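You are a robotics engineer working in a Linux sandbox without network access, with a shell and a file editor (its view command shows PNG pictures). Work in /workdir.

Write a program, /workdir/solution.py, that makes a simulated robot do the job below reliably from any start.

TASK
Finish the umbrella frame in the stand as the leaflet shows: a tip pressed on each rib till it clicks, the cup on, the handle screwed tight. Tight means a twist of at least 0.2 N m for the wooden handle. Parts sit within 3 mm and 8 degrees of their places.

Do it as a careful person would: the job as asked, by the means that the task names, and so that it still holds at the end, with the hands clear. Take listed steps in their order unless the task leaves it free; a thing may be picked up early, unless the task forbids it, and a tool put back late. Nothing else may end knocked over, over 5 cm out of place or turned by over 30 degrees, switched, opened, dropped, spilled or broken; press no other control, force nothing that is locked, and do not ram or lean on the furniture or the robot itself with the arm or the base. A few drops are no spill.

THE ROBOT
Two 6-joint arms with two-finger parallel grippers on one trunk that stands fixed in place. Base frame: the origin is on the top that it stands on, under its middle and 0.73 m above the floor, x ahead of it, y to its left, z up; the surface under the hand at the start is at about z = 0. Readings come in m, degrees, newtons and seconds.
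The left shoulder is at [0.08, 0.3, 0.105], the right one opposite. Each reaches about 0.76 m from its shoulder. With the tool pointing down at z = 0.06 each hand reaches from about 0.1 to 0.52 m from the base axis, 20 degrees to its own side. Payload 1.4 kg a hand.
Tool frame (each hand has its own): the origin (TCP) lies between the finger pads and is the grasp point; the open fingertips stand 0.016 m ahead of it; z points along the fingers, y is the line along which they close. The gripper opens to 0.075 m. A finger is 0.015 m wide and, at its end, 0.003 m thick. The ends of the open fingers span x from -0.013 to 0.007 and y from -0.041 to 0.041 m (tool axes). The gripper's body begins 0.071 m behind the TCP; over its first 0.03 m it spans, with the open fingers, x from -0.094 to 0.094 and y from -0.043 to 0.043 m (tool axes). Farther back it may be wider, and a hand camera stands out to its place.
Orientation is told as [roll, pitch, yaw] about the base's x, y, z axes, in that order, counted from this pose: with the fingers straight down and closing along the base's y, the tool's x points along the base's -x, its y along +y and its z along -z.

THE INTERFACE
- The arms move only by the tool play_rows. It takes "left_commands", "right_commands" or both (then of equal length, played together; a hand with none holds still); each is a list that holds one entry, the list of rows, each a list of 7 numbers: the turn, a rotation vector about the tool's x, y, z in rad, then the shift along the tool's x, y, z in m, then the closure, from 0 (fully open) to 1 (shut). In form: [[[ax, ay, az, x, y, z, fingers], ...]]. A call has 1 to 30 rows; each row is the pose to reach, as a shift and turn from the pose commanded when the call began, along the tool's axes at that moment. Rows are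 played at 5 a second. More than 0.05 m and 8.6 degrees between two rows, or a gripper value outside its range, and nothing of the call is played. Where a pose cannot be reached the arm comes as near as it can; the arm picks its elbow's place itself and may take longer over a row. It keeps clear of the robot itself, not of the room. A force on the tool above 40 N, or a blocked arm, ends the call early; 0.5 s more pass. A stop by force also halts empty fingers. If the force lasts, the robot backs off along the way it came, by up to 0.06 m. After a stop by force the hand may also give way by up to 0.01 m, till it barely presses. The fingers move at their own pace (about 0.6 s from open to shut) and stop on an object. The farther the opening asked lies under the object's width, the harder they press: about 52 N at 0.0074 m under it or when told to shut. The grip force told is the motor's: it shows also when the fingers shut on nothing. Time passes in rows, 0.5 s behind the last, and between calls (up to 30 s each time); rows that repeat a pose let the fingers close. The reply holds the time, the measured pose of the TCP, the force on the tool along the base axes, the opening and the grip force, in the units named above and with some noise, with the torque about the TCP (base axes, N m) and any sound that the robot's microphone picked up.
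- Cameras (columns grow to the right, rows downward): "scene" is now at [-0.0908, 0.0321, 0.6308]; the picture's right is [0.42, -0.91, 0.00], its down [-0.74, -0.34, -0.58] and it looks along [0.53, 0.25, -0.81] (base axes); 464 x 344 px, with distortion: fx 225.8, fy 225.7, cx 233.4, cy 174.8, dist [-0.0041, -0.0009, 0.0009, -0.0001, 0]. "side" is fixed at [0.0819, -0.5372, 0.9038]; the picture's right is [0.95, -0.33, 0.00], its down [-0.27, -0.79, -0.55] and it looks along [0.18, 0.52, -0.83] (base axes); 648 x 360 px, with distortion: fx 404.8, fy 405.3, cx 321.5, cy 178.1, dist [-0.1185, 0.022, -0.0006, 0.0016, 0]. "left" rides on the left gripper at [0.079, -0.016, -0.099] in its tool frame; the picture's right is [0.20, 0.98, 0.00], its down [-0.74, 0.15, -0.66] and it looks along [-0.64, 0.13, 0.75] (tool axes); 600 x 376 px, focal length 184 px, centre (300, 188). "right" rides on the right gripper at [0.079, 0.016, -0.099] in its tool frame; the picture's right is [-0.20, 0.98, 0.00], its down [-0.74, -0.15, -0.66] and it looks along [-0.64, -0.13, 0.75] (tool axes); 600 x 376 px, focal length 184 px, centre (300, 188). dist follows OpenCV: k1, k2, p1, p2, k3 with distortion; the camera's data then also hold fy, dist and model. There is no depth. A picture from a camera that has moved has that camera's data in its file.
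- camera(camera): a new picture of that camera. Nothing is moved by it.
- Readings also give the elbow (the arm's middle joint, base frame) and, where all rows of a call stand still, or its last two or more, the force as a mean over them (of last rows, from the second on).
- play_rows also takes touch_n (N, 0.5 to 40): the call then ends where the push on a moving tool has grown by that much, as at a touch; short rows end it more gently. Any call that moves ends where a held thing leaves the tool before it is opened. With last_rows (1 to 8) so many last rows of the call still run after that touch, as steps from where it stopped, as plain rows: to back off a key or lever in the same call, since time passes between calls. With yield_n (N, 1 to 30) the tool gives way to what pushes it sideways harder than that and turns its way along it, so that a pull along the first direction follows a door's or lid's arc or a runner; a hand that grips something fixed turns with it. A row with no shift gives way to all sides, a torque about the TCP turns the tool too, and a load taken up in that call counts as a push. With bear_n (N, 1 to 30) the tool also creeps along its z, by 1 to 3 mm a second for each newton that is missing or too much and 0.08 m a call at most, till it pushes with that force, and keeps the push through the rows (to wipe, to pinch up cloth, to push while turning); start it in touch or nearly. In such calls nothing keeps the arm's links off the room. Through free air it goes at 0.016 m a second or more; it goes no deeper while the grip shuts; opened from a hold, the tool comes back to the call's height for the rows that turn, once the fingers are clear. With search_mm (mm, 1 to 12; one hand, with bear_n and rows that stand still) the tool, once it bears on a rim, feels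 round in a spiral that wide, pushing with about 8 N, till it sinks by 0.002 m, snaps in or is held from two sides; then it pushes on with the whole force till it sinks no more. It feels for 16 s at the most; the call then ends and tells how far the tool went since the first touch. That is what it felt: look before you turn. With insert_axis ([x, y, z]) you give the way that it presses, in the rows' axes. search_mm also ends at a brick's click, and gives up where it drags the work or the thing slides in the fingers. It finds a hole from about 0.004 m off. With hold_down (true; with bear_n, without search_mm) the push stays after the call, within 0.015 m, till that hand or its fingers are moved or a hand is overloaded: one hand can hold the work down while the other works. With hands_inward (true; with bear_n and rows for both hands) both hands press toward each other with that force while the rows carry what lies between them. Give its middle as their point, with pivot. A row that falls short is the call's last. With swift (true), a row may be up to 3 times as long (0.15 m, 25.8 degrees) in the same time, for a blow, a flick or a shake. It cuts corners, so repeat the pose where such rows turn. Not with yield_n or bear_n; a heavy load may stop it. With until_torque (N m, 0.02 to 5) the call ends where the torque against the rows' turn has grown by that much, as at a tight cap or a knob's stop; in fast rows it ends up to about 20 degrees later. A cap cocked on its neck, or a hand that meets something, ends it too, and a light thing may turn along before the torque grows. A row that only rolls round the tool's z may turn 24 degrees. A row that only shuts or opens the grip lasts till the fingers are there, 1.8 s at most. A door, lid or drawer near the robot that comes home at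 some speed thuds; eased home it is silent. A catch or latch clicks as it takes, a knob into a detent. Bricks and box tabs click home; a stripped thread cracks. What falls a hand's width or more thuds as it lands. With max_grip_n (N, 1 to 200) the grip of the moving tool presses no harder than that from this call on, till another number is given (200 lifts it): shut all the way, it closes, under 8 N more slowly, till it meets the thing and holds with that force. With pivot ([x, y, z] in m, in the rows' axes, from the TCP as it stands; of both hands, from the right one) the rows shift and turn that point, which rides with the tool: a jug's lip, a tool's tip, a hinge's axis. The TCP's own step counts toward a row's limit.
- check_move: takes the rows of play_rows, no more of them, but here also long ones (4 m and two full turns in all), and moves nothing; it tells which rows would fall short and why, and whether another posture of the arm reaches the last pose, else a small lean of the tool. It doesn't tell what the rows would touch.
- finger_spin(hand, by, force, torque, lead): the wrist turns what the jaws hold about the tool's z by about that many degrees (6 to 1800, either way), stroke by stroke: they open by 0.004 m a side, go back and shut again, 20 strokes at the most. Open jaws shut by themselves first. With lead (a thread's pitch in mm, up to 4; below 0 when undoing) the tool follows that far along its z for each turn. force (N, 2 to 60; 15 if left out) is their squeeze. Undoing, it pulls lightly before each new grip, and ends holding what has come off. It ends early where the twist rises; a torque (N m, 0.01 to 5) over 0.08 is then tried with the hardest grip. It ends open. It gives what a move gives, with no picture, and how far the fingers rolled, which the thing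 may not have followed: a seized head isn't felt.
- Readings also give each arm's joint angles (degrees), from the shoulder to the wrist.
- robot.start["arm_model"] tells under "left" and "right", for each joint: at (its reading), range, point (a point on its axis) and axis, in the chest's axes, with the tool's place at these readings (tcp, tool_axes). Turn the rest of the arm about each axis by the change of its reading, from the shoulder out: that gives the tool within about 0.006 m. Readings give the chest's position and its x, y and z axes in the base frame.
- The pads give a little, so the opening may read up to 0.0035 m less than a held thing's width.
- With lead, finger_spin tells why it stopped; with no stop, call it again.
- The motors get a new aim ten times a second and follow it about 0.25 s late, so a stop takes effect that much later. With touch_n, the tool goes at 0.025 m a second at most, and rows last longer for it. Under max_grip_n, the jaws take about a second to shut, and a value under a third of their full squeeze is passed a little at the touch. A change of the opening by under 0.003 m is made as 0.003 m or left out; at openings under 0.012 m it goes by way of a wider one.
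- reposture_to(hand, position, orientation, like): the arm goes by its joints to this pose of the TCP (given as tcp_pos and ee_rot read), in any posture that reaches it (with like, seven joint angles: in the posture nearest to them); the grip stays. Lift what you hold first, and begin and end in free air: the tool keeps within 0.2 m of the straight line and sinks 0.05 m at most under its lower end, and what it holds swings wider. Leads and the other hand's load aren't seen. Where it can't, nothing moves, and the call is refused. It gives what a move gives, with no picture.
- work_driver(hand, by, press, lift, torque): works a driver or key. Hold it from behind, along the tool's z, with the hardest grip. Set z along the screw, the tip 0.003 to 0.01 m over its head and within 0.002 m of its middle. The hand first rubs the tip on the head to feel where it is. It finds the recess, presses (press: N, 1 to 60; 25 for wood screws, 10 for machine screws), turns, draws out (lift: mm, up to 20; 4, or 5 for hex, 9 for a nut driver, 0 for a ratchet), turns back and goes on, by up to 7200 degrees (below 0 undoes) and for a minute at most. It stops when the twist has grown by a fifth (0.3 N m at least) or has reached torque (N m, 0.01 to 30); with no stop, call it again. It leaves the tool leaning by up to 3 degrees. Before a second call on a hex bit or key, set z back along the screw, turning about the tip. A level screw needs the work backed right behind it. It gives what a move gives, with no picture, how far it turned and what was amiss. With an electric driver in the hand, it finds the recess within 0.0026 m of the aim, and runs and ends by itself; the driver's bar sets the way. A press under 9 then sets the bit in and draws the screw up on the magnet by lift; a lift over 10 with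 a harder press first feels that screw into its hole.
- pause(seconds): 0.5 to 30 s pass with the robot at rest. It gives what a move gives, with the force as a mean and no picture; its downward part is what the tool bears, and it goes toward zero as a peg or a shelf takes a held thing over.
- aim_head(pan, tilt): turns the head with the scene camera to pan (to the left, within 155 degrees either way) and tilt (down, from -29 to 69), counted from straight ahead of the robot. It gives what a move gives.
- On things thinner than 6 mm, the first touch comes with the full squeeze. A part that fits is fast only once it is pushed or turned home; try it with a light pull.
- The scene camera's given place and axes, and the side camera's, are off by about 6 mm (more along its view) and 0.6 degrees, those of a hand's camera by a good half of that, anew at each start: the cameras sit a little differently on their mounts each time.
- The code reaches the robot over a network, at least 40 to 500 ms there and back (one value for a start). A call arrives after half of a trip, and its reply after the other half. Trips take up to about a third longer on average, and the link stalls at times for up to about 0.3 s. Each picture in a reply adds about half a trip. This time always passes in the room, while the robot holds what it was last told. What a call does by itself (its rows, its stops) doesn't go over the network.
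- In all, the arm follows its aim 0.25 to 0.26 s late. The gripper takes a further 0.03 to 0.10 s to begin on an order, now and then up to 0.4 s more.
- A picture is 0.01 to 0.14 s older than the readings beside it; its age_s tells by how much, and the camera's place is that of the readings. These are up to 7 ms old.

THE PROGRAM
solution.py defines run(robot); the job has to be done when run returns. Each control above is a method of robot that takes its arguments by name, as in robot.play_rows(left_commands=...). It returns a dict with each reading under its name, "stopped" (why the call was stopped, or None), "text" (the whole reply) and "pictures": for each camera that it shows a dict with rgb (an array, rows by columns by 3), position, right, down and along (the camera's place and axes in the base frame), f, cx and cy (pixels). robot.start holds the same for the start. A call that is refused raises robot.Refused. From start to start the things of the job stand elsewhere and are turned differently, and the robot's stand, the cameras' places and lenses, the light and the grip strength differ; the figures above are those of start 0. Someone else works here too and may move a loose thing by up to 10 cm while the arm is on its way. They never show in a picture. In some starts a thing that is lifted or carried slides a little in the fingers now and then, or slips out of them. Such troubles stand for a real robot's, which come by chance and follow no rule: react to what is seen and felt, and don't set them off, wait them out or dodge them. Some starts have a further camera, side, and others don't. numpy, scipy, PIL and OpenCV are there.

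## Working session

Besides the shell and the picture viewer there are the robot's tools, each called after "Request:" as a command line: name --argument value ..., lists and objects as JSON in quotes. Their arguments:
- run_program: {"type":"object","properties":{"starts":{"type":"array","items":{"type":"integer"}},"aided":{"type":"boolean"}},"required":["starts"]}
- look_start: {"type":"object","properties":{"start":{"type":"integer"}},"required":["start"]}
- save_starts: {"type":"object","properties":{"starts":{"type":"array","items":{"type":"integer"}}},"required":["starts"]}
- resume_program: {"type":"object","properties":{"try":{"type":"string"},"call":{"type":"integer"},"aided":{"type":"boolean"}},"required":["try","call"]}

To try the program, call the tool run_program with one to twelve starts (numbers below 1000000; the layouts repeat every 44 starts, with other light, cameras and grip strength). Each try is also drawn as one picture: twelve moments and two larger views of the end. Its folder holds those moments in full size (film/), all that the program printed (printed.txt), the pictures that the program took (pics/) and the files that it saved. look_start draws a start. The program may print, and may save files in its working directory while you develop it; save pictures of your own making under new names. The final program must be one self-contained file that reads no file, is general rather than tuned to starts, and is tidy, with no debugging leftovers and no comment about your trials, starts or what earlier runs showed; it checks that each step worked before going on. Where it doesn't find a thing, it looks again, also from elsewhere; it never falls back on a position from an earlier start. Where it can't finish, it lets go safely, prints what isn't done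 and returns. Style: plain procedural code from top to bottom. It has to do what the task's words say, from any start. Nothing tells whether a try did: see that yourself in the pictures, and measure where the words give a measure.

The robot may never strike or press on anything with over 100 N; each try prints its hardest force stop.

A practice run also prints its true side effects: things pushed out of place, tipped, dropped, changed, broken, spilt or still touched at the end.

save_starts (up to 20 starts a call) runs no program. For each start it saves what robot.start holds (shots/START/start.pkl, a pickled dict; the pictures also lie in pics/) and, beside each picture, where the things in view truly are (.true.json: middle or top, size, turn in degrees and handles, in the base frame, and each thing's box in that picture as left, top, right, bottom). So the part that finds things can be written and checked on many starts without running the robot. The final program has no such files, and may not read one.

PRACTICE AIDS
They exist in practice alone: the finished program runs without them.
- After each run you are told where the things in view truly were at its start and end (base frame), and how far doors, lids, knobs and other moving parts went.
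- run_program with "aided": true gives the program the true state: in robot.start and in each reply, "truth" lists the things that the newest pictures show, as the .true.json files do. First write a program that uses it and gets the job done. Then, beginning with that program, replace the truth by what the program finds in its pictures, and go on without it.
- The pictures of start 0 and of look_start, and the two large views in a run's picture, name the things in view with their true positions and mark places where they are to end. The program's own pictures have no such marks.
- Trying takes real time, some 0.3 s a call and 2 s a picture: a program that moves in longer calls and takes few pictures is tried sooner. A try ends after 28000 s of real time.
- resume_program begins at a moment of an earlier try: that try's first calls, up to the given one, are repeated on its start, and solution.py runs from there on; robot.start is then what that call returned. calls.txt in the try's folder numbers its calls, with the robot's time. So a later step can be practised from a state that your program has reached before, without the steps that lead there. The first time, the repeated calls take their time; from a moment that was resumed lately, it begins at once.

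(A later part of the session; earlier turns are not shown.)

```bash
cd /workdir; cat src/60_plan.py
```

```text
# ---------------------------------------------------------------- choosing grasps and poses

PAD_POINT, JAW = np.array([-0.001, 0.0, 0.006]), np.array([0.0, 1.0, 0.0])
APPROACH, HOVER = 0.04, 0.016
# Turn of the jaws from square across a part, and the share of its grip's height at which they take it.
# The usual hold comes first; the last ones take it by its ends or by its shank, which serves only to lay it elsewhere.
HOLDS = [(skew, 1.0) for skew in (0, -13, 13, -27, 27, -40, 40, -54, 54, 66, 78, 90, 102, 114)] + [(skew, 0.3) for skew in (0, -27, 27)]
# Shift of the part on the pads, spare opening, clearance of the fingers and merit: from a roomy grasp to a tight one.
GRASPS = ((0.0, 0.02, 0.004, 1.0), (0.0, 0.012, 0.003, 0.8), (0.0, 0.008, 0.0015, 0.5), (0.003, 0.006, 0.0008, 0.25),
          (0.0, 0.0045, 0.0002, 0.12), (0.0045, 0.006, -0.0005, 0.05))


def comfort(side, q, opening, room, held=None, fingers=True):
    """How far a pose is from obstacles and from the joints' ends: 1 at best, under 0 where it can't be taken."""
    free = (slack(q) - 3 * DEG) / (15 * DEG)
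    return free if free < 0 else min(1.0, free, (clearance(side, q, opening, room, held, fingers) - 0.003) / 0.012)


def is_standing(part):
    return part["axis"][2] > 0.75


def grasp_axes(part, skew):
    """Tool axes for taking a part, each with how much it is to be preferred; skew turns the jaws from square across it."""
    axis = part["axis"]
    if abs(axis[2]) > 0.75:
        tilt = turn_onto(UP, axis * np.sign(axis[2]))
        return [(tilt @ rz(yaw * DEG) @ rx(skew * DEG) @ tool_axes(0, lean * DEG), 1 - abs(lean - 28) / 150)
                for yaw in range(0, 360, 15) for lean in (-30, -15, 0, 18, 28, 40) if abs(skew) < 20]
    tilt = turn_onto(heading(yaw_of(axis)), axis) if abs(skew) > 60 else np.eye(3)
    return [(tilt @ rz(yaw_of(axis) + flip + skew * DEG) @ rx(roll * DEG) @ tool_axes(0, lean * DEG), 1 - abs(lean + 5) / 150 - abs(roll) / 50)
            for flip in (0, math.pi) for lean in range(-35, 46, 10) for roll in ((0, -12, 12, -24, 24) if abs(skew) < 20 else (0,))]


def grasp_with(part, share, R, room):
    """The pose with these axes that has the part between the pads and the fingers clear of what is under and around it."""
    by_ends = abs(part["axis"] @ R[:, 1]) > 0.9
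    for pad, spare, margin, merit in GRASPS:
        p = (middle_of(part) if by_ends else point_of(part, share * SHAPES[part["kind"]]["grip"][0])) - R @ (PAD_POINT + [pad, 0, 0])
        x, y, z, r = part_balls(in_tool(part, p, R)).T
        between = (x - r < 0.007) & (x + r > -0.015) & (z - r < 0.016)
        low, high = (y - r)[between].min(), (y + r)[between].max()
        p, opening = p + R[:, 1] * (low + high) / 2, min(high - low + spare, WIDEST)
        balls = np.vstack([fingers_at(p, R, opening), fingers_at(p, R, high - low - 0.002)])
        rise = (support_under(balls[:, :3], balls[:, 3] + margin) + balls[:, 3] - balls[:, 2]).max()
        x, _, z = PAD_POINT + [pad, 0, 0] - R[2] * max(rise, 0)
        balls[:, 2] += max(rise, 0)
        if z < 0.0135 and z - 0.0175 < x < 0.0045 and min(gap(balls, room), apart(balls, BODY)) > margin:
            return dict(p=p + UP * max(rise, 0), R=R, opening=opening, touches=rise > -0.001, merit=merit)
    return None


def picks(part, holds=HOLDS[:1]):
    """The ways in which the arms can pick a part up."""
    around, room, found = obstacles(part, floor=False), obstacles(part), []
    for skew, share, R, liking in [(*hold, *axes) for hold in holds for axes in grasp_axes(part, hold[0])]:
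        sides = [side for side in SIGN if slack(joints_for(side, grip_point(part), R)) > 0 and (share == 1 or not is_standing(part))]
        grasp = sides and grasp_with(part, share, R, around)
        for side in sides if grasp else ():
            low = comfort(side, joints_for(side, grasp["p"], R), grasp["opening"], room, fingers=False)
            for back in (UP, unit(UP * 0.3 - R[:, 2])) if low > 0 else ():
                high = comfort(side, joints_for(side, grasp["p"] + back * APPROACH, R), grasp["opening"], room)
                if high > 0 and gap(fingers_at(grasp["p"] + back * 0.015, R, grasp["opening"]), around) > 0:
                    failures = sum(old["side"] == side and norm(old["p"] - grasp["p"]) < 0.015 and norm(rotvec(old["R"].T @ R)) < 17 * DEG
                                   for old in WORLD["failed"])
                    merit = liking * (1 - abs(math.sin(2 * skew * DEG)) * 0.6) * (0.1 + min(low, high, grasp["merit"])) * 0.3 ** failures
                    found.append(dict(grasp, part=part, side=side, back=back, skew=skew, rough=share < 1 or abs(skew) > 45, merit=merit))
                    break
    return found


def lean_of(held):
    """How far the tool leans when it holds this part upright."""
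    return math.atan2(-held["axis"][0], -held["axis"][2])


def usual_hold(kind, lean):
    """A part in the tool's frame, held so that it is upright when the tool leans by this much."""
    axis = tool_axes(0, lean)[2]
    return dict(kind=kind, axis=axis, base=PAD_POINT + [0, 0, 0.003] - axis * SHAPES[kind]["grip"][0])


def over(held, target, yaw, height):
    """The tool pose that holds a part upright on a target's axis, its lower end at this height."""
    R = tool_axes(yaw, lean_of(held))
    R = turn_onto(R @ held["axis"], UP) @ R
    return top_of(target) * [1, 1, 0] + UP * height - R @ held["base"], R


def installs(side, held, target):
    """The headings under which an arm can put what it holds onto a target, with their merits, the best first."""
    shape, room, found = SHAPES[held["kind"]], obstacles(target), []
    for yaw in np.radians(np.arange(0, 360, 12)):
        low, high = (joints_for(side, *over(held, target, yaw, z)) for z in (shape["seat"], top_of(target)[2] + APPROACH))
        if min(slack(low), slack(high)) > 0:
            merit = min(comfort(side, q, shape["grip"][1] + 0.012, room) for q in (low, high))
            if merit > 0 and held["kind"] == "tip":
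                pressed = bearing(side, low, grip_point(held), -26 * UP)
                merit = min(merit, 0.5 + slack(pressed) / (20 * DEG), 0.5 + apart(arm_balls(side, pressed, 0.0)[:HAND_BALLS + 8], BODY) / 0.04)
            if merit > 0:
                found.append((merit + 0.2 * min(slack(low), 0.6) - 0.1 * abs(low[4] - math.pi / 2) * min(merit, 1), yaw))
    return sorted(found, reverse=True)


def install_merit(side, held, target):
    """The best merit of installing a part that is held about like this."""
    step = round(lean_of(held) / (10 * DEG))
    key = (side, held["kind"], step, target, len(WORLD["tipped"]))
    if key not in WORLD["installs"]:
        WORLD["installs"][key] = max([0.0] + [merit for merit, _ in installs(side, usual_hold(held["kind"], step * 10 * DEG), target)])
    return WORLD["installs"][key]


def open_targets(kind):
    """Where a part may go next: the first four tips go on neighbouring ribs."""
    if kind != "tip":
        return ["stud"]
    done = WORLD["tipped"]
    return [k for k in range(8) if k not in done and (not 0 < len(done) < 4 or {(k - 1) % 8, (k + 1) % 8} & done)]


def hardness(target):
    """How hard it would be to put the tips that lie on the table onto a rib; they are held from the side."""
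    held = usual_hold("tip", 80 * DEG)
    ease = [install_merit("left" if part["base"][1] > -0.05 else "right", held, target) for part in WORLD["parts"]
            if part["kind"] == "tip" and not is_standing(part) and target != "stud"]
    return 1 - float(np.minimum(ease, 1).mean()) if ease else 0.0


def direct_merit(pick):
    """How good a pick is for taking its part straight to the frame; 0 where that can't be done."""
    held = in_tool(pick["part"], pick["p"], pick["R"])
    if pick["rough"] or abs(pick["skew"]) > 20:
        return 0.0
    return pick["merit"] * min(1.0, max(install_merit(pick["side"], held, target) for target in open_targets(held["kind"])))


def unlike(options, most):
    """The first so many options, leaving out those that hold the tool much as an earlier one does."""
    kept = []
    for option in options:
        if len(kept) < most and all(other["side"] != option["side"] or norm(rotvec(other["R"].T @ option["R"])) > 14 * DEG for other in kept):
            kept.append(option)
    return kept


def best_picks(parts):
    """The best picks among these parts: first those that lead straight to the frame, and standing parts before lying ones."""
    def rank(pick):
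        return -pick["value"] * (1 + 3 * is_standing(pick["part"])) * min(1.0, pick["part"]["score"] / 0.4) ** 4

    found = []
    for part in parts:
        for holds in (HOLDS[:1], HOLDS[1:]):
            options = [dict(pick, value=max(direct_merit(pick), 0.2 * pick["merit"])) for pick in picks(part, holds)]
            found += options
            if any(pick["value"] > 0.5 for pick in options):
                break
    return unlike(sorted(found, key=rank), 12)


def pushes(part):
    """Ways to push a part into the open with the shut fingers, the best first."""
    room, balls, middle, ways, found = obstacles(part), part_balls(part), middle_of(part), [], []
    floor = float(support_under(balls[:, :3]).min())
    for way in map(heading, np.arange(12) * math.pi / 6):
        course = middle * [1, 1, 0] + np.outer((0.015, 0.03, 0.045, 0.06), way) + UP * (floor + 0.005)
        if gap(np.c_[course, np.full(4, 0.002)], room) > 0:
            above = np.array([[*course[-1, :2], 0.06, 0.0]])
            reach = min(norm(course[-1] - arm_base(side)) for side in SIGN)
            openness = min(gap(above, room), apart(above, BODY)) / 0.06 - 0.3 * (support_under(course[-1], 0.03) > floor)
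            ways.append((openness - 4 * abs(reach - 0.33) + 0.2 * RANDOM.random(), way))
    for yaw, lean, spin in itertools.product(np.radians(np.arange(0, 360, 20)), (0, 0.4, 0.75, 1.0), np.arange(4) * math.pi / 2):
        R = tool_axes(yaw, lean) @ rz(spin)
        fingers = fingers_at(0 * UP, R, 0.0)
        lowest = fingers[(fingers[:, 2] - fingers[:, 3]).argmin()]
        at = middle * [1, 1, 0] - lowest[:3] + UP * (floor + lowest[3] + 0.002)
        sides = [side for side in SIGN if slack(joints_for(side, at, R)) > 0]
        for openness, way in ways if sides else ():
            first = next(p for p in at - np.outer(np.arange(0.008, 0.2, 0.003), way) if apart(fingers + np.r_[p, 0], balls) > 0.004)
            stops = [first + UP * APPROACH, first, first + way * 0.03, first + way * 0.06]
            for side in sides if min(gap(fingers + np.r_[p, 0], room) for p in stops) > 0.001 else ():
                merit = min(comfort(side, joints_for(side, p, R), 0.0, room, fingers=False) for p in stops)
                if merit > 0:
                    merit = openness + 0.5 * merit - 0.3 * lean - 10 * norm(first - at)
                    found.append(dict(side=side, R=R, first=first, last=stops[-1], merit=merit))
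    return unlike(sorted(found, key=lambda push: -push["merit"]), 20)


def set_downs(side, held, picked):
    """Tool poses that lay the held part on a free spot of the table about as it was picked, with their merits, the best first."""
    axis, room, found = picked @ held["axis"], obstacles(), []
    top = axis if axis[2] > 0.75 else unit(np.cross(axis, picked[:, 1] if abs(held["axis"][1]) < 0.9 else np.cross(UP, axis)))
    level = turn_onto(top * np.sign(top[2]), UP) @ picked
    for tried in range(900):
        if tried == 600 and found:
            break
        spot = np.array([RANDOM.uniform(0.12, 0.55), RANDOM.uniform(-0.42, 0.42), 0.0])
        R = rz(RANDOM.uniform(0, 2 * math.pi)) @ (level if tried < 600 else picked)
        if support_under(spot, 0.055) == 0 and gap(np.array([[*spot[:2], 0.06, 0.05]]), room) > 0:
            p = spot - R @ middle_of(held) + UP * resting(held["kind"], R @ held["axis"], spot[None])[0]
            merit = min(comfort(side, joints_for(side, p + UP * z, R), 0.05, room, fingers=False) for z in (0.005, APPROACH))
            if merit > 0.2:
                found.append((merit - 0.5 * norm(spot - tool(side)[0]), p, R))
    found = sorted(found, key=lambda f: -f[0])[:40]
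    return sorted(((0.1 * merit + max([0.0, *map(direct_merit, picks(in_world(held, p, R)))]), p, R) for merit, p, R in found), key=lambda f: -f[0])


def watch_merit(side, q, target, points):
    """How well this arm's camera would see points of what the other hand holds, across that hand's own view."""
    view = dict(view_from(side, q, joints_now(OTHER[side])), target=target)
    eye, (p, R) = view["p"], tool(OTHER[side])
    cross = norm(np.cross(unit((points[0] - eye) * [1, 1, 0]), unit((points[0] - p - R @ ARM[OTHER[side]]["mount"][0]) * [1, 1, 0])))
    stand = visible(view, stand_sites(eye - WORLD["stand"])[::4, :3] + WORLD["stand"] + unit(eye - WORLD["stand"]) * 0.02).mean()
    return visible(view, points).mean() ** 2 * min(1.0, stand / 0.6) ** 2 * (0.3 + 0.7 * cross) * 0.16 / max(norm(points[0] - eye), 0.16)


def watch_poses(side, target, points):
    """Joint values from which an arm can watch these points and leaves the other room to press, with their merits, the best first."""
    other, here = OTHER[side], joints_now(side)
    solids, balls = obstacles(arm=other)
    pressing = [arm_balls(other, bearing(other, joints_now(other), 0 * UP, -force * UP), 0.0)[:HAND_BALLS + 2] for force in (0, 7, 14)]
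    room, found = (solids, np.vstack([balls, np.vstack(pressing) + [0, 0, -0.015, 0.008]])), []
    if ARM[side]["opening"] == WIDEST and clearance(side, here, WIDEST, room) > 0.01:
        found.append((1.2 * watch_merit(side, here, target, points), here))
    for bearing_to, far, rise, aside, lean in itertools.product(np.radians(np.arange(0, 360, 20)), (0.15, 0.19, 0.24), (0.2, 0.5),
                                                                (-0.6, 0, 0.6), (0.55, 0.85)):
        R = tool_axes(bearing_to + aside, lean)
        eye = points[0] - far * (math.cos(rise) * heading(bearing_to) - math.sin(rise) * UP)
        q = joints_for(side, eye - R @ ARM[side]["mount"][0], R)
        if slack(q) > 5 * DEG and clearance(side, q, WIDEST, room) > 0.014:
            found.append((watch_merit(side, q, target, points), q))
    return sorted(found, key=lambda f: -f[0])
```

```bash
cd /workdir; cat src/65_pick.py; cat dev/f1.py
```

```text
# ---------------------------------------------------------------- picking up and setting down

def still_held(side):
    """Whether the fingers hold anything; if not, the part counts as lost."""
    if ARM[side]["held"] and LINK["reply"][side + "_grip_width"] < 0.003:
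        log("   LOST", side, mm(tool(side)[0]))  #dbg
        ARM[side]["held"], WORLD["lost"] = None, tool(side)[0]
        calibrate(side)
    return ARM[side]["held"] is not None


def look_again(side, part, reach, level=None):
    """A part's place across the line of sight, or on a known level, as the hand that is to take it sees it; None if it isn't there."""
    view = look(side)
    axes = turn_onto(UP, middle_of(part) - view["p"])
    across = level_grid((-reach, -reach), (reach * 1.01, reach * 1.01), 0.001).reshape(-1, 3) @ axes.T
    found, scores = track([view], [part], across, (0.002, 0.002, 0.02, 0.1))
    sight, clear = unit(grip_point(found) - view["p"]), scores[0] > 0.08 and shows(view, found) > 0.2
    beyond = sight @ (grip_point(found) - grip_point(part)) if level is None or sight[2] > -0.5 else (grip_point(found)[2] - level) / sight[2]
    found["base"] = found["base"] - beyond * sight
    log("      again", show(found), np.round(scores, 2), "moved", mm(grip_point(found) - grip_point(part)))  #dbg
    return found if clear else None


def touch_down(side, height):
    """Lowers the tool to where it should touch, and on in steps that outweigh the joints' friction till it rests; then eases the push."""
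    step, push = 0.002 + 0.03 * norm(tool(side)[0] - arm_base(side)) ** 2, 0.0
    for down in (max(tool(side)[0][2] - height, 0.0) + 0.004, step, step, step):
        before = tool(side)[0][2]
        if not creep(side, -UP * down):
            return False
        sunk = before - tool(side)[0][2]
        push += down - sunk
        log("      touch", mm(down), mm(sunk), LINK["reply"][side + "_wrist_force"])  #dbg
        if sunk < 0.25 * down or tool(side)[0][2] < height - 0.012:
            break
    return creep(side, UP * 0.85 * max(push, 0.001))


def come_down(side, p, R, back, floor=None):
    """Lowers the tool onto a place; where it is to touch the table with its origin at a floor height, that corrects the arm's offsets."""
    if not (slide(side, p + back * 0.024, R) and settle(side, p + back * 0.012, R, 0.001, 4, back)):
        return False
    if floor is None or back[2] < 1:
        if not creep(side, p - tool(side)[0]):
            return False
    if floor is not None:
        if not touch_down(side, p[2]):
            return False
        log("      come down", True, mm(tool(side)[0] - [*p[:2], floor]), LINK["reply"][side + "_wrist_force"])  #dbg
        if tool(side)[0][2] - floor < 0.008:
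            ARM[side]["cal"][8] -= tool(side)[0][2] - floor
    return True


def close_on(pick):
    """Brings the fingers round a part, checks by a picture that it is between the pads, and shuts them; returns what they hold.
    A hold that is well off the planned one serves only to lay the part elsewhere."""
    side, R, offset = pick["side"], pick["R"], pick["p"] - grip_point(pick["part"])
    floor, level = (pick["p"][2], grip_point(pick["part"])[2]) if pick["touches"] else (None, None)
    part, drift = look_again(side, pick["part"], 0.01), np.zeros(3)
    for allowed in (0.0025, 0.003, 0.0075):
        aim = part and grip_point(part) + offset - drift
        part = part and come_down(side, aim, R, pick["back"], floor) and look_again(side, part, 0.006, level)
        if not part:
            break
        miss, drift = (tool(side)[0] - offset - grip_point(part)) @ R, 0.8 * (tool(side)[0] - aim) * [1, 1, 0]
        log("      between: miss", mm(miss))  #dbg
        off = max(math.hypot(miss[0], miss[2]), abs(miss[1])) / (1 if part["kind"] == "tip" else 1.5)
        if off < allowed:
            pick["rough"] |= off > 0.0045
            held = dict(squared(in_tool(part, *tool(side))), trust=0.3 if is_standing(part) else 0.2)
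            return held if grip(side, 0.0, max_grip_n=20 if part["kind"] == "cup" else 200) > 0.004 else None
        slide(side, tool(side)[0] + pick["back"] * 0.018, R)
    return None


def turned(held, turn):
    """A part turned about where it is gripped."""
    axis = rot(turn) @ held["axis"]
    return dict(held, axis=axis, base=grip_point(held) - axis * SHAPES[held["kind"]]["grip"][0])


def centred(held):
    return dict(held, base=held["base"] - JAW * grip_point(held))


def squared(held):
    """A part as the shut pads set it: in their middle and square to them, or for a tip on its round end only a little more so."""
    skew = math.asin(held["axis"][1])
    if abs(skew) > 64 * DEG:
        return held
    return centred(turned(held, unit(np.cross(JAW, held["axis"])) * skew * (0.3 if held["kind"] == "tip" else 0.9)))


def reach_for(pick):
    """Brings the open hand over a part, if it can go on down from there; tells whether it arrived."""
    log("PICK", show(pick["part"]), pick["side"], "merit %.2f direct %.2f" % (pick["merit"], direct_merit(pick)), "skew", pick["skew"], "lean", round(lean_of(in_tool(pick["part"], pick["p"], pick["R"])) / DEG), "open", mm(pick["opening"]), "back", pick["back"][2] == 1)  #dbg
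    start, low = (joints_for(pick["side"], pick["p"] + pick["back"] * far, pick["R"]) for far in (APPROACH, 0))
    arrived = travel(pick["side"], start, pick["opening"], [low])
    if not arrived:
        WORLD["failed"].append(pick)
    return arrived


def pick_up(pick):
    """Takes the part under the hand and lifts it; tells whether the hand then holds it."""
    side, arm = pick["side"], ARM[pick["side"]]
    arm["held"], arm["picked"] = close_on(pick), pick
    if arm["held"]:
        WORLD["parts"] = [part for part in WORLD["parts"] if part is not pick["part"]]
    elif arm["opening"] == 0:
        grip(side, pick["opening"])
    p, R = tool(side)
    if p[2] < pick["p"][2] + 0.01:
        slide(side, p + UP * 0.014, R)
    slide(side, pick["p"] + pick["back"] * APPROACH, R)
    calibrate(side)
    if not still_held(side):
        WORLD["failed"].append(pick)
    return still_held(side)


def set_down(side):
    """Lays the held part on a free spot of the table, or else where it came from, and lets go; tells whether the hand is then empty."""
    arm, pick = ARM[side], ARM[side]["picked"]
    for merit, p, R in set_downs(side, arm["held"], pick["R"])[:8] + [(0.0, pick["p"], pick["R"])]:
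        log("   SET DOWN", side, round(merit, 2), mm(p))  #dbg
        if travel(side, joints_for(side, p + UP * APPROACH, R), then=[joints_for(side, p, R)]) and still_held(side):
            slide(side, p + UP * 0.012, R)
            touch_down(side, p[2])
            if still_held(side):
                WORLD["parts"].append(dict(in_world(arm["held"], p, R), score=0.7))
                arm["held"] = None
                grip(side, min(WIDEST, LINK["reply"][side + "_grip_width"] + 0.012))
                slide(side, p + UP * APPROACH, R)
        if not still_held(side):
            return True
    return False


def nudge(part):
    """Pushes a part that the fingers can't get round a little way into the open; tells whether that was done."""
    for push in pushes(part):
        side, R, first, last = (push[key] for key in ("side", "R", "first", "last"))
        log("NUDGE", show(part), side, round(push["merit"], 2), mm(last - first))  #dbg
        if travel(side, joints_for(side, first + UP * APPROACH, R), 0.0, [joints_for(side, p, R) for p in (first, last)]):
            come_down(side, first - UP * 0.002, R, UP, first[2] - 0.002)
            if norm(tool(side)[0] - first) < 0.012 and slide(side, last, R, step=0.005):
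                part["base"] = part["base"] + 0.8 * (last - first)
            slide(side, tool(side)[0] + UP * APPROACH, R)
            calibrate(side)
            return True
    return False
# tips on the stand's foot: which have a pick or a push
exec(open('/workdir/dev/lib.py').read())
def log(*a): pass
import time
L=runlog('050_start65'); e=L[640]; reply=next(x for x in L[640::-1] if 'left_tcp_pos' in x); del L
restore(e); LINK['reply']=reply
rng=np.random.default_rng(int(sys.argv[1])); st0=WORLD['stand'].copy(); W0=pickle.dumps(WORLD); res=[]
for n in range(int(sys.argv[2])):
    WORLD.update(pickle.loads(W0)); WORLD['installs']={}; WORLD['failed']=[]
    d=np.array([rng.choice([0.237,0.287,0.337,0.337,0.387,0.387]),rng.choice([-0.13,-0.08,-0.03,-0.03,0.02,0.07,0.12]),0])-st0
    if n==0: d=0*d
    WORLD['stand']=st0+d; WORLD['wall']+=d[0]; WORLD['leaflet']=(WORLD['leaflet'][0]+d,WORLD['leaflet'][1])
    for b in WORLD['boards']: b['centre']=b['centre']+d
    while True:
        r,a,yaw=math.sqrt(rng.uniform(0.022**2,0.066**2)),rng.uniform(-math.pi,math.pi),rng.uniform(0,2*math.pi)
        if n==0: r,a,yaw=0.0513,0.117,-161*DEG
        axis=LYING[0]@rz(-yaw); mid=WORLD['stand']+r*heading(a)+UP*0.0193
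        part=dict(kind='tip',axis=axis,base=mid-axis*0.0135,score=0.7); WORLD['parts']=[part]
        if n==0 or gap(part_balls(part),obstacles(part,floor=False))>-0.002: break
    t=time.time(); pk=best_picks([part]); t1=time.time(); ps=pushes(part)
    res.append((bool(pk),bool(ps)))
    print(n,WORLD['stand'][:2].round(2),'r',round(r*1000),'a',round(a/DEG),'picks',len(pk),round(pk[0]['merit'],2) if pk else '', 'pushes',len(ps),(ps[0]['side'],round(ps[0]['merit'],2),mm(ps[0]['last']-ps[0]['first']),round(angle_between(ps[0]['R'][:,2],-UP)/DEG)) if ps else '',round(t1-t),round(time.time()-t1),flush=True)
res=np.array(res); print(res.mean(0),res.any(1).mean())
```

```bash
cd /workdir; cat src/30_move.py; cat src/58_survey.py; cat src/90_run.py
```

```text
# ---------------------------------------------------------------- moving

WIDEST = 0.075
# Margins and numbers of random poses with which a way is sought, one after the other.
EFFORTS = ((0.022, 40), (0.022, 120), (0.015, 120), (0.011, 120))
PARKED, TURNED_AWAY = np.radians([[-55, -38, 85, 60, 90, 0], [-100, -12, 75, 85, 90, 0]])


def rows_to(side, poses):
    """The rows for these poses; their turns go on smoothly past half a turn."""
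    (p0, R0), rows, last = ARM[side]["command"], [], np.zeros(3)
    closure = min(1.0, max(0.0, 1 - ARM[side]["opening"] / WIDEST))
    for p, R in poses:
        turn = rotvec(R0.T @ R)
        last = min(turn, turn - 2 * math.pi * unit(turn), key=lambda v: norm(v - last))
        rows.append([*map(float, last), *map(float, R0.T @ (p - p0)), closure])
    return {side + "_commands": [rows]}


def take(reply):
    LINK["reply"] = reply
    LINK["heard"] += str(reply.get("heard", "")) + " "
    note("move", reply)  #dbg
    if reply.get("heard"): log("   HEARD", reply["heard"])  #dbg


def anchor(side, pose=None):
    """After a stop the commanded pose is known only roughly; this commands it, or another pose, anew in absolute terms."""
    if not ARM[side]["adrift"]:
        return
    p, R = pose or ARM[side]["command"]
    turn = Rotation.from_matrix(R @ DOWN_POSE.T).as_euler("xyz", degrees=True)
    like = np.insert(np.degrees(ik(side, p, R)), 2, 0.0)
    try:
        reply = LINK["robot"].reposture_to(hand=side, position=[*map(float, p)], orientation=[*map(float, turn)], like=[*map(float, like)])
    except LINK["robot"].Refused:
        log("   REFUSED anchor")  #dbg
        return
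    ARM[side].update(command=(p, R), adrift=False)
    take(reply)


def play(side, poses, **options):
    """Plays the poses as rows; tells whether they all were played."""
    for i in range(0, len(poses), 30):
        batch = poses[i:i + 30]
        reply = LINK["robot"].play_rows(**rows_to(side, batch), **options)
        ARM[side]["command"] = batch[-1]
        take(reply)
        short = re.search(r"out of reach.*?row (\d+)", reply["text"])
        if reply["stopped"] or short: log("   STOP", reply["stopped"], [l for l in reply["text"].split("\n") if "reach" in l])  #dbg
        if reply["stopped"]:
            for each in SIGN:
                ARM[each].update(command=read_pose(each), adrift=True)
            return False
        if short:
            ARM[side].update(command=batch[int(short[1]) - 1], adrift=True)
            anchor(side, read_pose(side))
            return False
    return True


def reachable(side, poses, ahead=()):
    """Asks the robot whether it would play these poses and those ahead of them, with the fingers as wide as they now are;
    None if the last is out of reach by any way."""
    poses = [*poses[::-math.ceil(len(poses) / (30 - len(ahead)))][::-1], *ahead]
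    try:
        reply = LINK["robot"].check_move(**rows_to(side, poses))
    except LINK["robot"].Refused:
        log("   REFUSED check")  #dbg
        return False
    note("check", reply)  #dbg
    if "fall short" in reply["text"]: log("   CHECK", len(poses), reply["text"][:250])  #dbg
    return None if "no clear posture" in reply["text"] else "fall short" not in reply["text"]


def joint_line(side, qa, qb, step=0.04, turn=8 * DEG):
    """Poses along a straight line in the joints, no farther apart than step and turn."""
    n = 1
    while True:
        poses = [fk(side, qa + (qb - qa) * k / n) for k in range(n + 1)]
        worst = max(max(norm(b[0] - a[0]) / step, norm(rotvec(a[1].T @ b[1])) / turn) for a, b in zip(poses, poses[1:]))
        if worst < 1:
            return poses[1:]
        n = max(n + 1, math.ceil(n * worst))


def through(side, points, **pace):
    """Poses from the present command through these joint values."""
    points = [commanded(side), *np.clip(points, *LIMITS.T)]
    return [pose for qa, qb in zip(points, points[1:]) for pose in joint_line(side, qa, qb, **pace)]


def led(side, points):
    """The commands that take joints with friction through these values, which begin where they are."""
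    return [q + friction_lag(side, q, np.tanh((qb - qa) / 0.002)) for qa, qb in zip(points, points[1:]) for q in (qa, qb)]


def find_way(side, start, goal, room, refused, margin, count):
    """Joint values to pass through on a short way that keeps a margin from the room, or None.
    It tries the straight way unless that was refused, then ways by so many random poses at a time and by poses that the arm came by."""
    arm = ARM[side]
    opening = max(arm["opening"], LINK["reply"][side + "_grip_width"])
    ends = [(fk(side, q)[0], clearance(side, q, opening, room, arm["held"])) for q in (start, goal)]

    def free(q):
        p = fk(side, q)[0]
        need = min(margin, *(0.8 * gap - 0.002 + 0.15 * norm(p - end) for end, gap in ends))
        return clearance(side, q, opening, room, arm["held"]) >= need

    def open_between(qa, qb):
        n = 2 + int(norm((qb - qa) * weights) / 0.012)
        return all(free(qa + (qb - qa) * t) for t in RANDOM.permutation(np.arange(1, n) / n))

    weights = np.array([0.45, 0.4, 0.35, 0.25, 0.18, 0.13])
    nodes, verdicts = [start, goal], {(0, 1): False} if refused else {}
    for spread in (0, 0.15, 0.3, 0.5, 0.7):
        more = arm["trail"][-8:] + [PARKED] if spread == 0.3 else []
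        for _ in range(count if spread else 0):
            q = start + (goal - start) * RANDOM.choice([0, 1, RANDOM.random()], p=[0.3, 0.3, 0.4])
            more.append(q + spread * (RANDOM.normal(size=6) * [0.6, 0.6, 0.7, 0.8, 0.9, 1.3] + [0, -0.7, -0.3, 0, 0, 0]))
        nodes += [q for q in more if slack(q) > min(2 * DEG, slack(start), slack(goal)) and free(q)]
        cost = cdist(nodes * weights, nodes * weights) + 0.02
        for _ in range(2 * count):
            for edge, is_open in verdicts.items():
                if not is_open:
                    cost[edge] = cost[edge[::-1]] = 0
            length, before = dijkstra(cost, indices=0, return_predecessors=True)
            if not np.isfinite(length[1]):
                break
            way = [1]
            while way[0]:
                way.insert(0, before[way[0]])
            for edge in map(tuple, map(sorted, zip(way, way[1:]))):
                if edge not in verdicts:
                    verdicts[edge] = open_between(nodes[edge[0]], nodes[edge[1]])
                if not verdicts[edge]:
                    break
            else:
                return [nodes[i] for i in way[1:]]
    return None


def back_out(side):
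    """Draws a hand straight up or back where it stands in touch with something."""
    def room_at(q):
        return clearance(side, q, LINK["reply"][side + "_grip_width"], obstacles(), ARM[side]["held"]) if slack(q) > -5 * DEG else -1.0

    p, R = tool(side)
    for way, far in itertools.product((UP, unit(UP - R[:, 2]), -R[:, 2]), (0.025, 0.045)) if room_at(joints_now(side)) < -0.001 else ():
        if room_at(joints_for(side, p + way * far, R)) > 0.003:
            log("   BACK OUT", side, mm(p), way, far, mm(room_at(joints_now(side))))  #dbg
            slide(side, p + way * far, R, step=0.008)
            break


def travel(side, goal, opening=None, then=(), make_room=True):
    """Takes the arm to these joint values, clear of everything, if it can go on from there; tells whether it arrived."""
    arm, other = ARM[side], OTHER[side]
    opening = arm["opening"] if opening is None else opening
    near_base = norm((fk(side, goal)[0] - arm_base(other))[:2]) < 0.17
    blocked = min(apart(arm_balls(side, q, opening), arm_balls(other, joints_now(other), ARM[other]["opening"])) for q in (goal, *then)) < 0.03
    back_out(side)
    anchor(side)
    if opening < arm["opening"] - 0.005:
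        grip(side, opening)
    for attempt in range(4):
        if (near_base or blocked or attempt == 1) and make_room:
            park(other, TURNED_AWAY if near_base else PARKED)
        start, room, before, verdict = joints_now(side), obstacles(arm=other), arm["opening"], None
        arm["opening"] = opening
        way = next(filter(None, (find_way(side, start, goal, room, attempt > 1, *effort) for effort in EFFORTS)), None)
        if way:
            poses = through(side, led(side, [start] + way))
            verdict = reachable(side, poses, [fk(side, q) for q in (goal, *then)])
            if verdict:
                arm["trail"] += [start] + way
                return play(side, poses + poses[-1:])
        else: log("   NO WAY", side, np.degrees(goal))  #dbg
        arm["opening"] = before
        if verdict is None and (attempt or not make_room or is_parked(other)):
            break
    return False


def slide(side, p, R, step=0.012):
    """Takes the tool along a straight line."""
    p0, R0 = tool(side)
    turn = rotvec(R @ R0.T)
    n = math.ceil(max(norm(p - p0) / step, norm(turn) / (5 * DEG), 1))
    line = [joints_for(side, p0 + (p - p0) * k / n, rot(turn * k / n) @ R0) for k in range(n + 1)]
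    if any(q is None for q in line):
        return False
    points = led(side, line)[1::2]
    return play(side, through(side, points + points[-1:]))


def settle(side, p, R, tolerance, tries=5, above=UP):
    """Comes down on a pose again and again, as the joints stick, and learns from each miss how far they trail."""
    goal, higher = joints_for(side, p, R), joints_for(side, p + above * 0.007, R)
    if goal is None or higher is None:
        return False
    ways = np.where(goal - higher < -1e-4, -1.0, 1.0)
    run_up = goal - higher + ways * 0.6 * DEG
    anchor(side)
    for _ in range(tries):
        back, aim = led(side, [joints_now(side), goal - run_up])[1], goal + friction_lag(side, goal, ways)
        if not play(side, through(side, [back, back] + [aim - share * run_up for share in (1, 0.6, 0.35, 0.2, 0.1, 0.04, 0.01, 0)], step=0.03)):
            return False
        short, miss = ways * (goal - joints_now(side)), tool(side)[0] - p
        ARM[side]["drag"] = np.clip(ARM[side]["drag"] + 0.45 * short * [ways > 0, ways < 0], -0.8 * DEG, 0.8 * DEG)
        log("      settle", mm(miss), np.degrees(commanded(side) - joints_now(side)).round(1))  #dbg
        if norm(miss[:2]) < tolerance and abs(miss[2]) < 0.002:
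            break
    return True


def creep(side, shift, step=0.003):
    """Goes on by a small shift, keeping the lead that the command has over the joints."""
    p, R = tool(side)
    n = max(math.ceil(norm(shift) / step), 1)
    line = [joints_for(side, p + shift * k / n, R) for k in range(n + 1)]
    if any(q is None for q in line):
        return False
    points = [commanded(side) + q - line[0] for q in line[1:]]
    return play(side, through(side, points + points[-1:]))


def ease_off(side):
    play(side, through(side, [joints_now(side)] * 2))


def grip(side, opening, **options):
    """Opens or shuts the fingers where they are; tells how wide they end."""
    ARM[side]["opening"] = opening
    play(side, [ARM[side]["command"]] * 3, **options)
    return LINK["reply"][side + "_grip_width"]


def is_parked(side):
    return min(norm(posture - joints_now(side)) for posture in (PARKED, TURNED_AWAY)) < 0.1


def park(side, posture=PARKED):
    """Takes an arm out to its own side, high above the table."""
    return norm(posture - joints_now(side)) < 0.1 or travel(side, posture, make_room=False)


# ---------------------------------------------------------------- keeping track of things

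def update_parts(views, low, high, close):
    """Puts what the views show within a rectangle of the table in place of what was known there; distant views only cast doubt."""
    def in_sight(part):
        within = (low < middle_of(part)[:2]).all() and (middle_of(part)[:2] < high).all()
        return within and any(visible(view, part_balls(part)[:, :3] + UP * 0.005).mean() > 0.7 for view in views)

    for kind in COUNT if views else ():
        loose = COUNT[kind] - (len(WORLD["tipped"]) if kind == "tip" else kind in WORLD["on stud"])
        loose -= sum(arm["held"] is not None and arm["held"]["kind"] == kind for arm in ARM.values())
        found = [refine(views, poses) if close else poses[0] for poses in find_parts(views, kind, low, high, loose)] if loose else []
        found = [part for part in found if part["score"] > 0.45 * math.sqrt(sum(norm(middle_of(part) - spot) < 0.02 for spot in WORLD["refuted"]))]
        unseen = [part for part in WORLD["parts"] if part["kind"] == kind and all(norm(middle_of(part) - middle_of(new)) > 0.015 for new in found)]
        found += [dict(part, score=part["score"] * (0.5 if in_sight(part) else 1)) for part in unseen if not (close and in_sight(part))]
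        WORLD["parts"] = [part for part in WORLD["parts"] if part["kind"] != kind] + sorted(found, key=lambda part: -part["score"])[:loose]


def survey(views, beyond=0.0):
    """Finds the boards and the loose parts on the table in front of the robot, the parts also this far beyond its sides."""
    low, high = np.array([-0.05, -0.55]), np.array([WORLD["wall"], 0.6])
    WORLD["boards"] = find_boards(views, low, high, 0.003, [(size, np.radians(np.arange(-90, 90, 2)), None) for size in BOARD_SIZES])
    update_parts(views, low - (beyond / 3, beyond), high + (0, beyond), close=False)
    for b in WORLD["boards"]: log("board", mm(b["centre"]), round(b["yaw"] / DEG), round(b["score"], 2))  #dbg
    for p in WORLD["parts"]: log("  part", show(p))  #dbg


def overview(pan=0, tilt=55):
    """A picture from the head, placed by the stand."""
    take(LINK["robot"].aim_head(pan=pan, tilt=tilt))
    view = picture_from("scene")
    fitted, score = fit_to_stand(view, WORLD["stand"], (0.007, 0.011))
    return fitted if score > 0.15 else view


def inspect(part, side):
    """Renews what is known around a part by two looks from above; returns the part as it is now, or None if it is gone."""
    spot = middle_of(part)
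    views = views_of(spot, 2, side)
    if not views:
        part["score"] *= 0.5
        return part
    WORLD["parts"] = [other for other in WORLD["parts"] if other is not part]
    for i, board in enumerate(WORLD["boards"]):
        if (np.abs((spot - board["centre"]) @ rz(board["yaw"]))[:2] - np.array(board["size"]) / 2).max() < 0.04:
            tried = (board["size"], board["yaw"] + np.radians(np.arange(-5, 5.1, 1)), board)
            WORLD["boards"][i] = find_boards(views, board["centre"][:2] - 0.14, board["centre"][:2] + 0.14, 0.0015, [tried])[0]
            log("   board moved", mm(WORLD["boards"][i]["centre"] - board["centre"]), round((WORLD["boards"][i]["yaw"] - board["yaw"]) / DEG))  #dbg
    update_parts(views, spot[:2] - 0.075, spot[:2] + 0.075, close=True)
    near = [other for other in WORLD["parts"] if other["kind"] == part["kind"] and norm(middle_of(other) - spot) < 0.03]
    if not near:
        WORLD["refuted"].append(spot)
        WORLD["lost"] = spot
    return min(near, key=lambda other: norm(middle_of(other) - spot), default=None)


def views_of(spot, count, favoured=None):
    """Pictures of a spot on the table from above and from directions well apart, by whichever hand gets a good look."""
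    def cost(option):
        return option[0] + sum(0.5 * max(0.0, 0.65 - angle_between(option[3], spot - view["p"])) for view in views)

    room, options, views = obstacles(), [], []
    for side, turn, lean, height, short in itertools.product(SIGN, np.arange(-7, 9) * math.pi / 8, (-0.7, -0.4, -0.1, 0.2, 0.5, 0.8),
                                                             (0.07, 0.12, 0.17, 0.24), (-0.08, -0.03, 0.02, 0.08, 0.16, 0.24)):
        yaw = yaw_of(spot - arm_base(side)) + turn
        q = joints_for(side, spot - short * heading(yaw) + UP * height, tool_axes(yaw, lean))
        if comfort(side, q, WIDEST, room) > 0.4 and clearance(side, q, WIDEST, room) > 0.016:
            view = view_from(side, q, PARKED)
            sight = spot - view["p"]
            if angle_between(sight, view["R"][:, 2]) < 36 * DEG:
                hidden = 1 - visible(view, spot + UP * 0.005 + 0.012 * np.array(LYING[:20:4])).mean()
                awkward = 0.05 * (side != favoured) + 0.015 * turn ** 2 + 0.03 * RANDOM.random()
                options.append((norm(sight) + 0.15 * angle_between(sight, -UP) + 0.4 * hidden + awkward, side, q, sight))
    for _ in range(count + 4):
        if options and len(views) < count:
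            _, side, q, _ = min(options, key=cost)
            options = [option for option in options if option[1] != side or norm(option[2] - q) > 0.35]
            if norm((tool(OTHER[side])[0] - spot)[:2]) < 0.2:
                park(OTHER[side])
            if travel(side, q, WIDEST):
                views.append(look(side))
    return views


def search(kind, near=None):
    """Looks for a part that isn't where it was: near a spot, from the head, and last with the hands all over the table."""
    def found():
        return any(part["kind"] == kind and part["score"] > 0.2 for part in WORLD["parts"])

    log("SEARCH", kind, near)  #dbg
    views = [] if near is None else views_of(near * [1, 1, 0], 2)
    for side in SIGN:
        park(side)
    survey([overview()] + views, beyond=0.15)
    spots = [WORLD["stand"] + (x, y, 0) for x, y in ((0, 0.09), (0, -0.09), (0.17, 0.12), (0.1, -0.2))]
    spots += [np.array([x, y, 0.0]) for x, y in ((0.13, 0.14), (0.13, -0.14), (0.2, 0.36), (0.2, -0.36), (0.45, 0.38), (0.42, -0.38))]
    for spot in spots:
        if not found():
            update_parts(views_of(spot, 1), spot[:2] - 0.2, spot[:2] + 0.2, close=False)
    if not found() and WORLD["refuted"]:
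        WORLD["refuted"].clear()
        return search(kind)
    return found()


def get_ready():
    """Finds the stand, the room and the parts, and calibrates both arms; tells whether that worked."""
    for side in SIGN:
        raise_arm(side)
    for pan, tilt in ((0, 55), (12, 50), (-12, 60), (0, 40)):
        take(LINK["robot"].aim_head(pan=pan, tilt=tilt))
        scene = picture_from("scene")
        WORLD["stand"], score = find_stand(scene)
        log("stand", mm(WORLD["stand"]), score, truth("frame stand", WORLD["stand"]))  #dbg
        if score > 0.15:
            break
    else:
        return False
    WORLD["wall"] = find_wall(scene) - 0.005
    WORLD["leaflet"] = find_leaflet([scene], WORLD["stand"] + (0.13, -0.05, 0), 0.12, 0.005)[0]
    views = []
    for side in SIGN:
        views += calibrate_arm(side)
        park(side)
    if min(len(arm["seen"]) for arm in ARM.values()) < 2:
        return False
    views = recentre(views)
    scene = overview()
    WORLD["wall"] = find_wall(scene) - 0.005
    WORLD["leaflet"] = find_leaflet([scene], WORLD["leaflet"][0], 0.03, 0.002)[0]
    survey([scene] + views)
    return True


# ---------------------------------------------------------------- the job

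def fetch(kind):
    """Gets a part of this kind into a hand; returns that hand, or None."""
    misses = 0
    for attempt in range(30):
        if "lost" in WORLD or all(part["kind"] != kind for part in WORLD["parts"]):
            if not search(kind, WORLD.pop("lost", None)):
                return None
        parts = [part for part in WORLD["parts"] if part["kind"] == kind]
        plan = (best_picks(parts) or [dict(part=parts[attempt % len(parts)], side=None, value=0.0)])[0]
        log("PLAN", show(plan["part"]), plan["side"], "value %.2f" % plan["value"])  #dbg
        part = inspect(plan["part"], plan["side"])
        options = best_picks([part]) if part else []
        on_peg = part and kind == "tip" and is_standing(part)
        if part and not on_peg and (not options or misses > 2) and nudge(part):
            misses = 0
        elif options and (options[0]["value"] > 0.5 * plan["value"] or attempt % 3 == 2):
            pick = next(filter(reach_for, options), None)
            if pick and pick_up(pick):
                return pick["side"]
            misses += 1 if pick else 3
    return None


def mount(kind):
    """Fetches a part of this kind and fits it on the frame; tells whether that worked."""
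    for attempt in range(6):
        side = fetch(kind)
        if side is None:
            return False
        for _ in range(2):
            place = still_held(side) and not ARM[side]["picked"]["rough"] and hover(side)
            if place and watch(OTHER[side], place[0]) and fit(side, *place):
                log("=== MOUNTED", kind, place[0])  #dbg
                return True
        if still_held(side) and not set_down(side):
            return False
    return False


def let_go():
    """Lays down whatever is still in a hand and takes both arms out of the way."""
    for side in SIGN:
        if still_held(side):
            set_down(side)
    for side in (*SIGN, *SIGN):
        if "leaflet" in WORLD:
            park(side)


def assemble():
    """Does the leaflet's steps in their order, as far as they work."""
    steps = ["tip"] * COUNT["tip"] + ["cup", "handle"]
    WORLD["tight"] = get_ready() and all(map(mount, steps)) and screw_tight()


def left_undone():
    missing = ["%d of the tips" % (COUNT["tip"] - len(WORLD["tipped"]))] if len(WORLD["tipped"]) < COUNT["tip"] else []
    missing += ["pressing the tip on rib %d till it clicks" % rib for rib in WORLD["proud"]]
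    missing += ["the " + kind for kind in ("cup", "handle") if kind not in WORLD["on stud"]]
    return missing + ([] if WORLD["tight"] else ["screwing the handle tight"])


def run(robot):
    begin(robot)
    try:
        assemble()
    except robot.Refused as refusal:
        print("The robot refused a move:", refusal)
    except Exception:  #dbg
        import traceback; log(traceback.format_exc()); print("CRASH")  #dbg
    finally:
        let_go()
        print("Not done: %s." % "; ".join(left_undone()) if left_undone() else "The frame is finished.")
        dump()  #dbg
```

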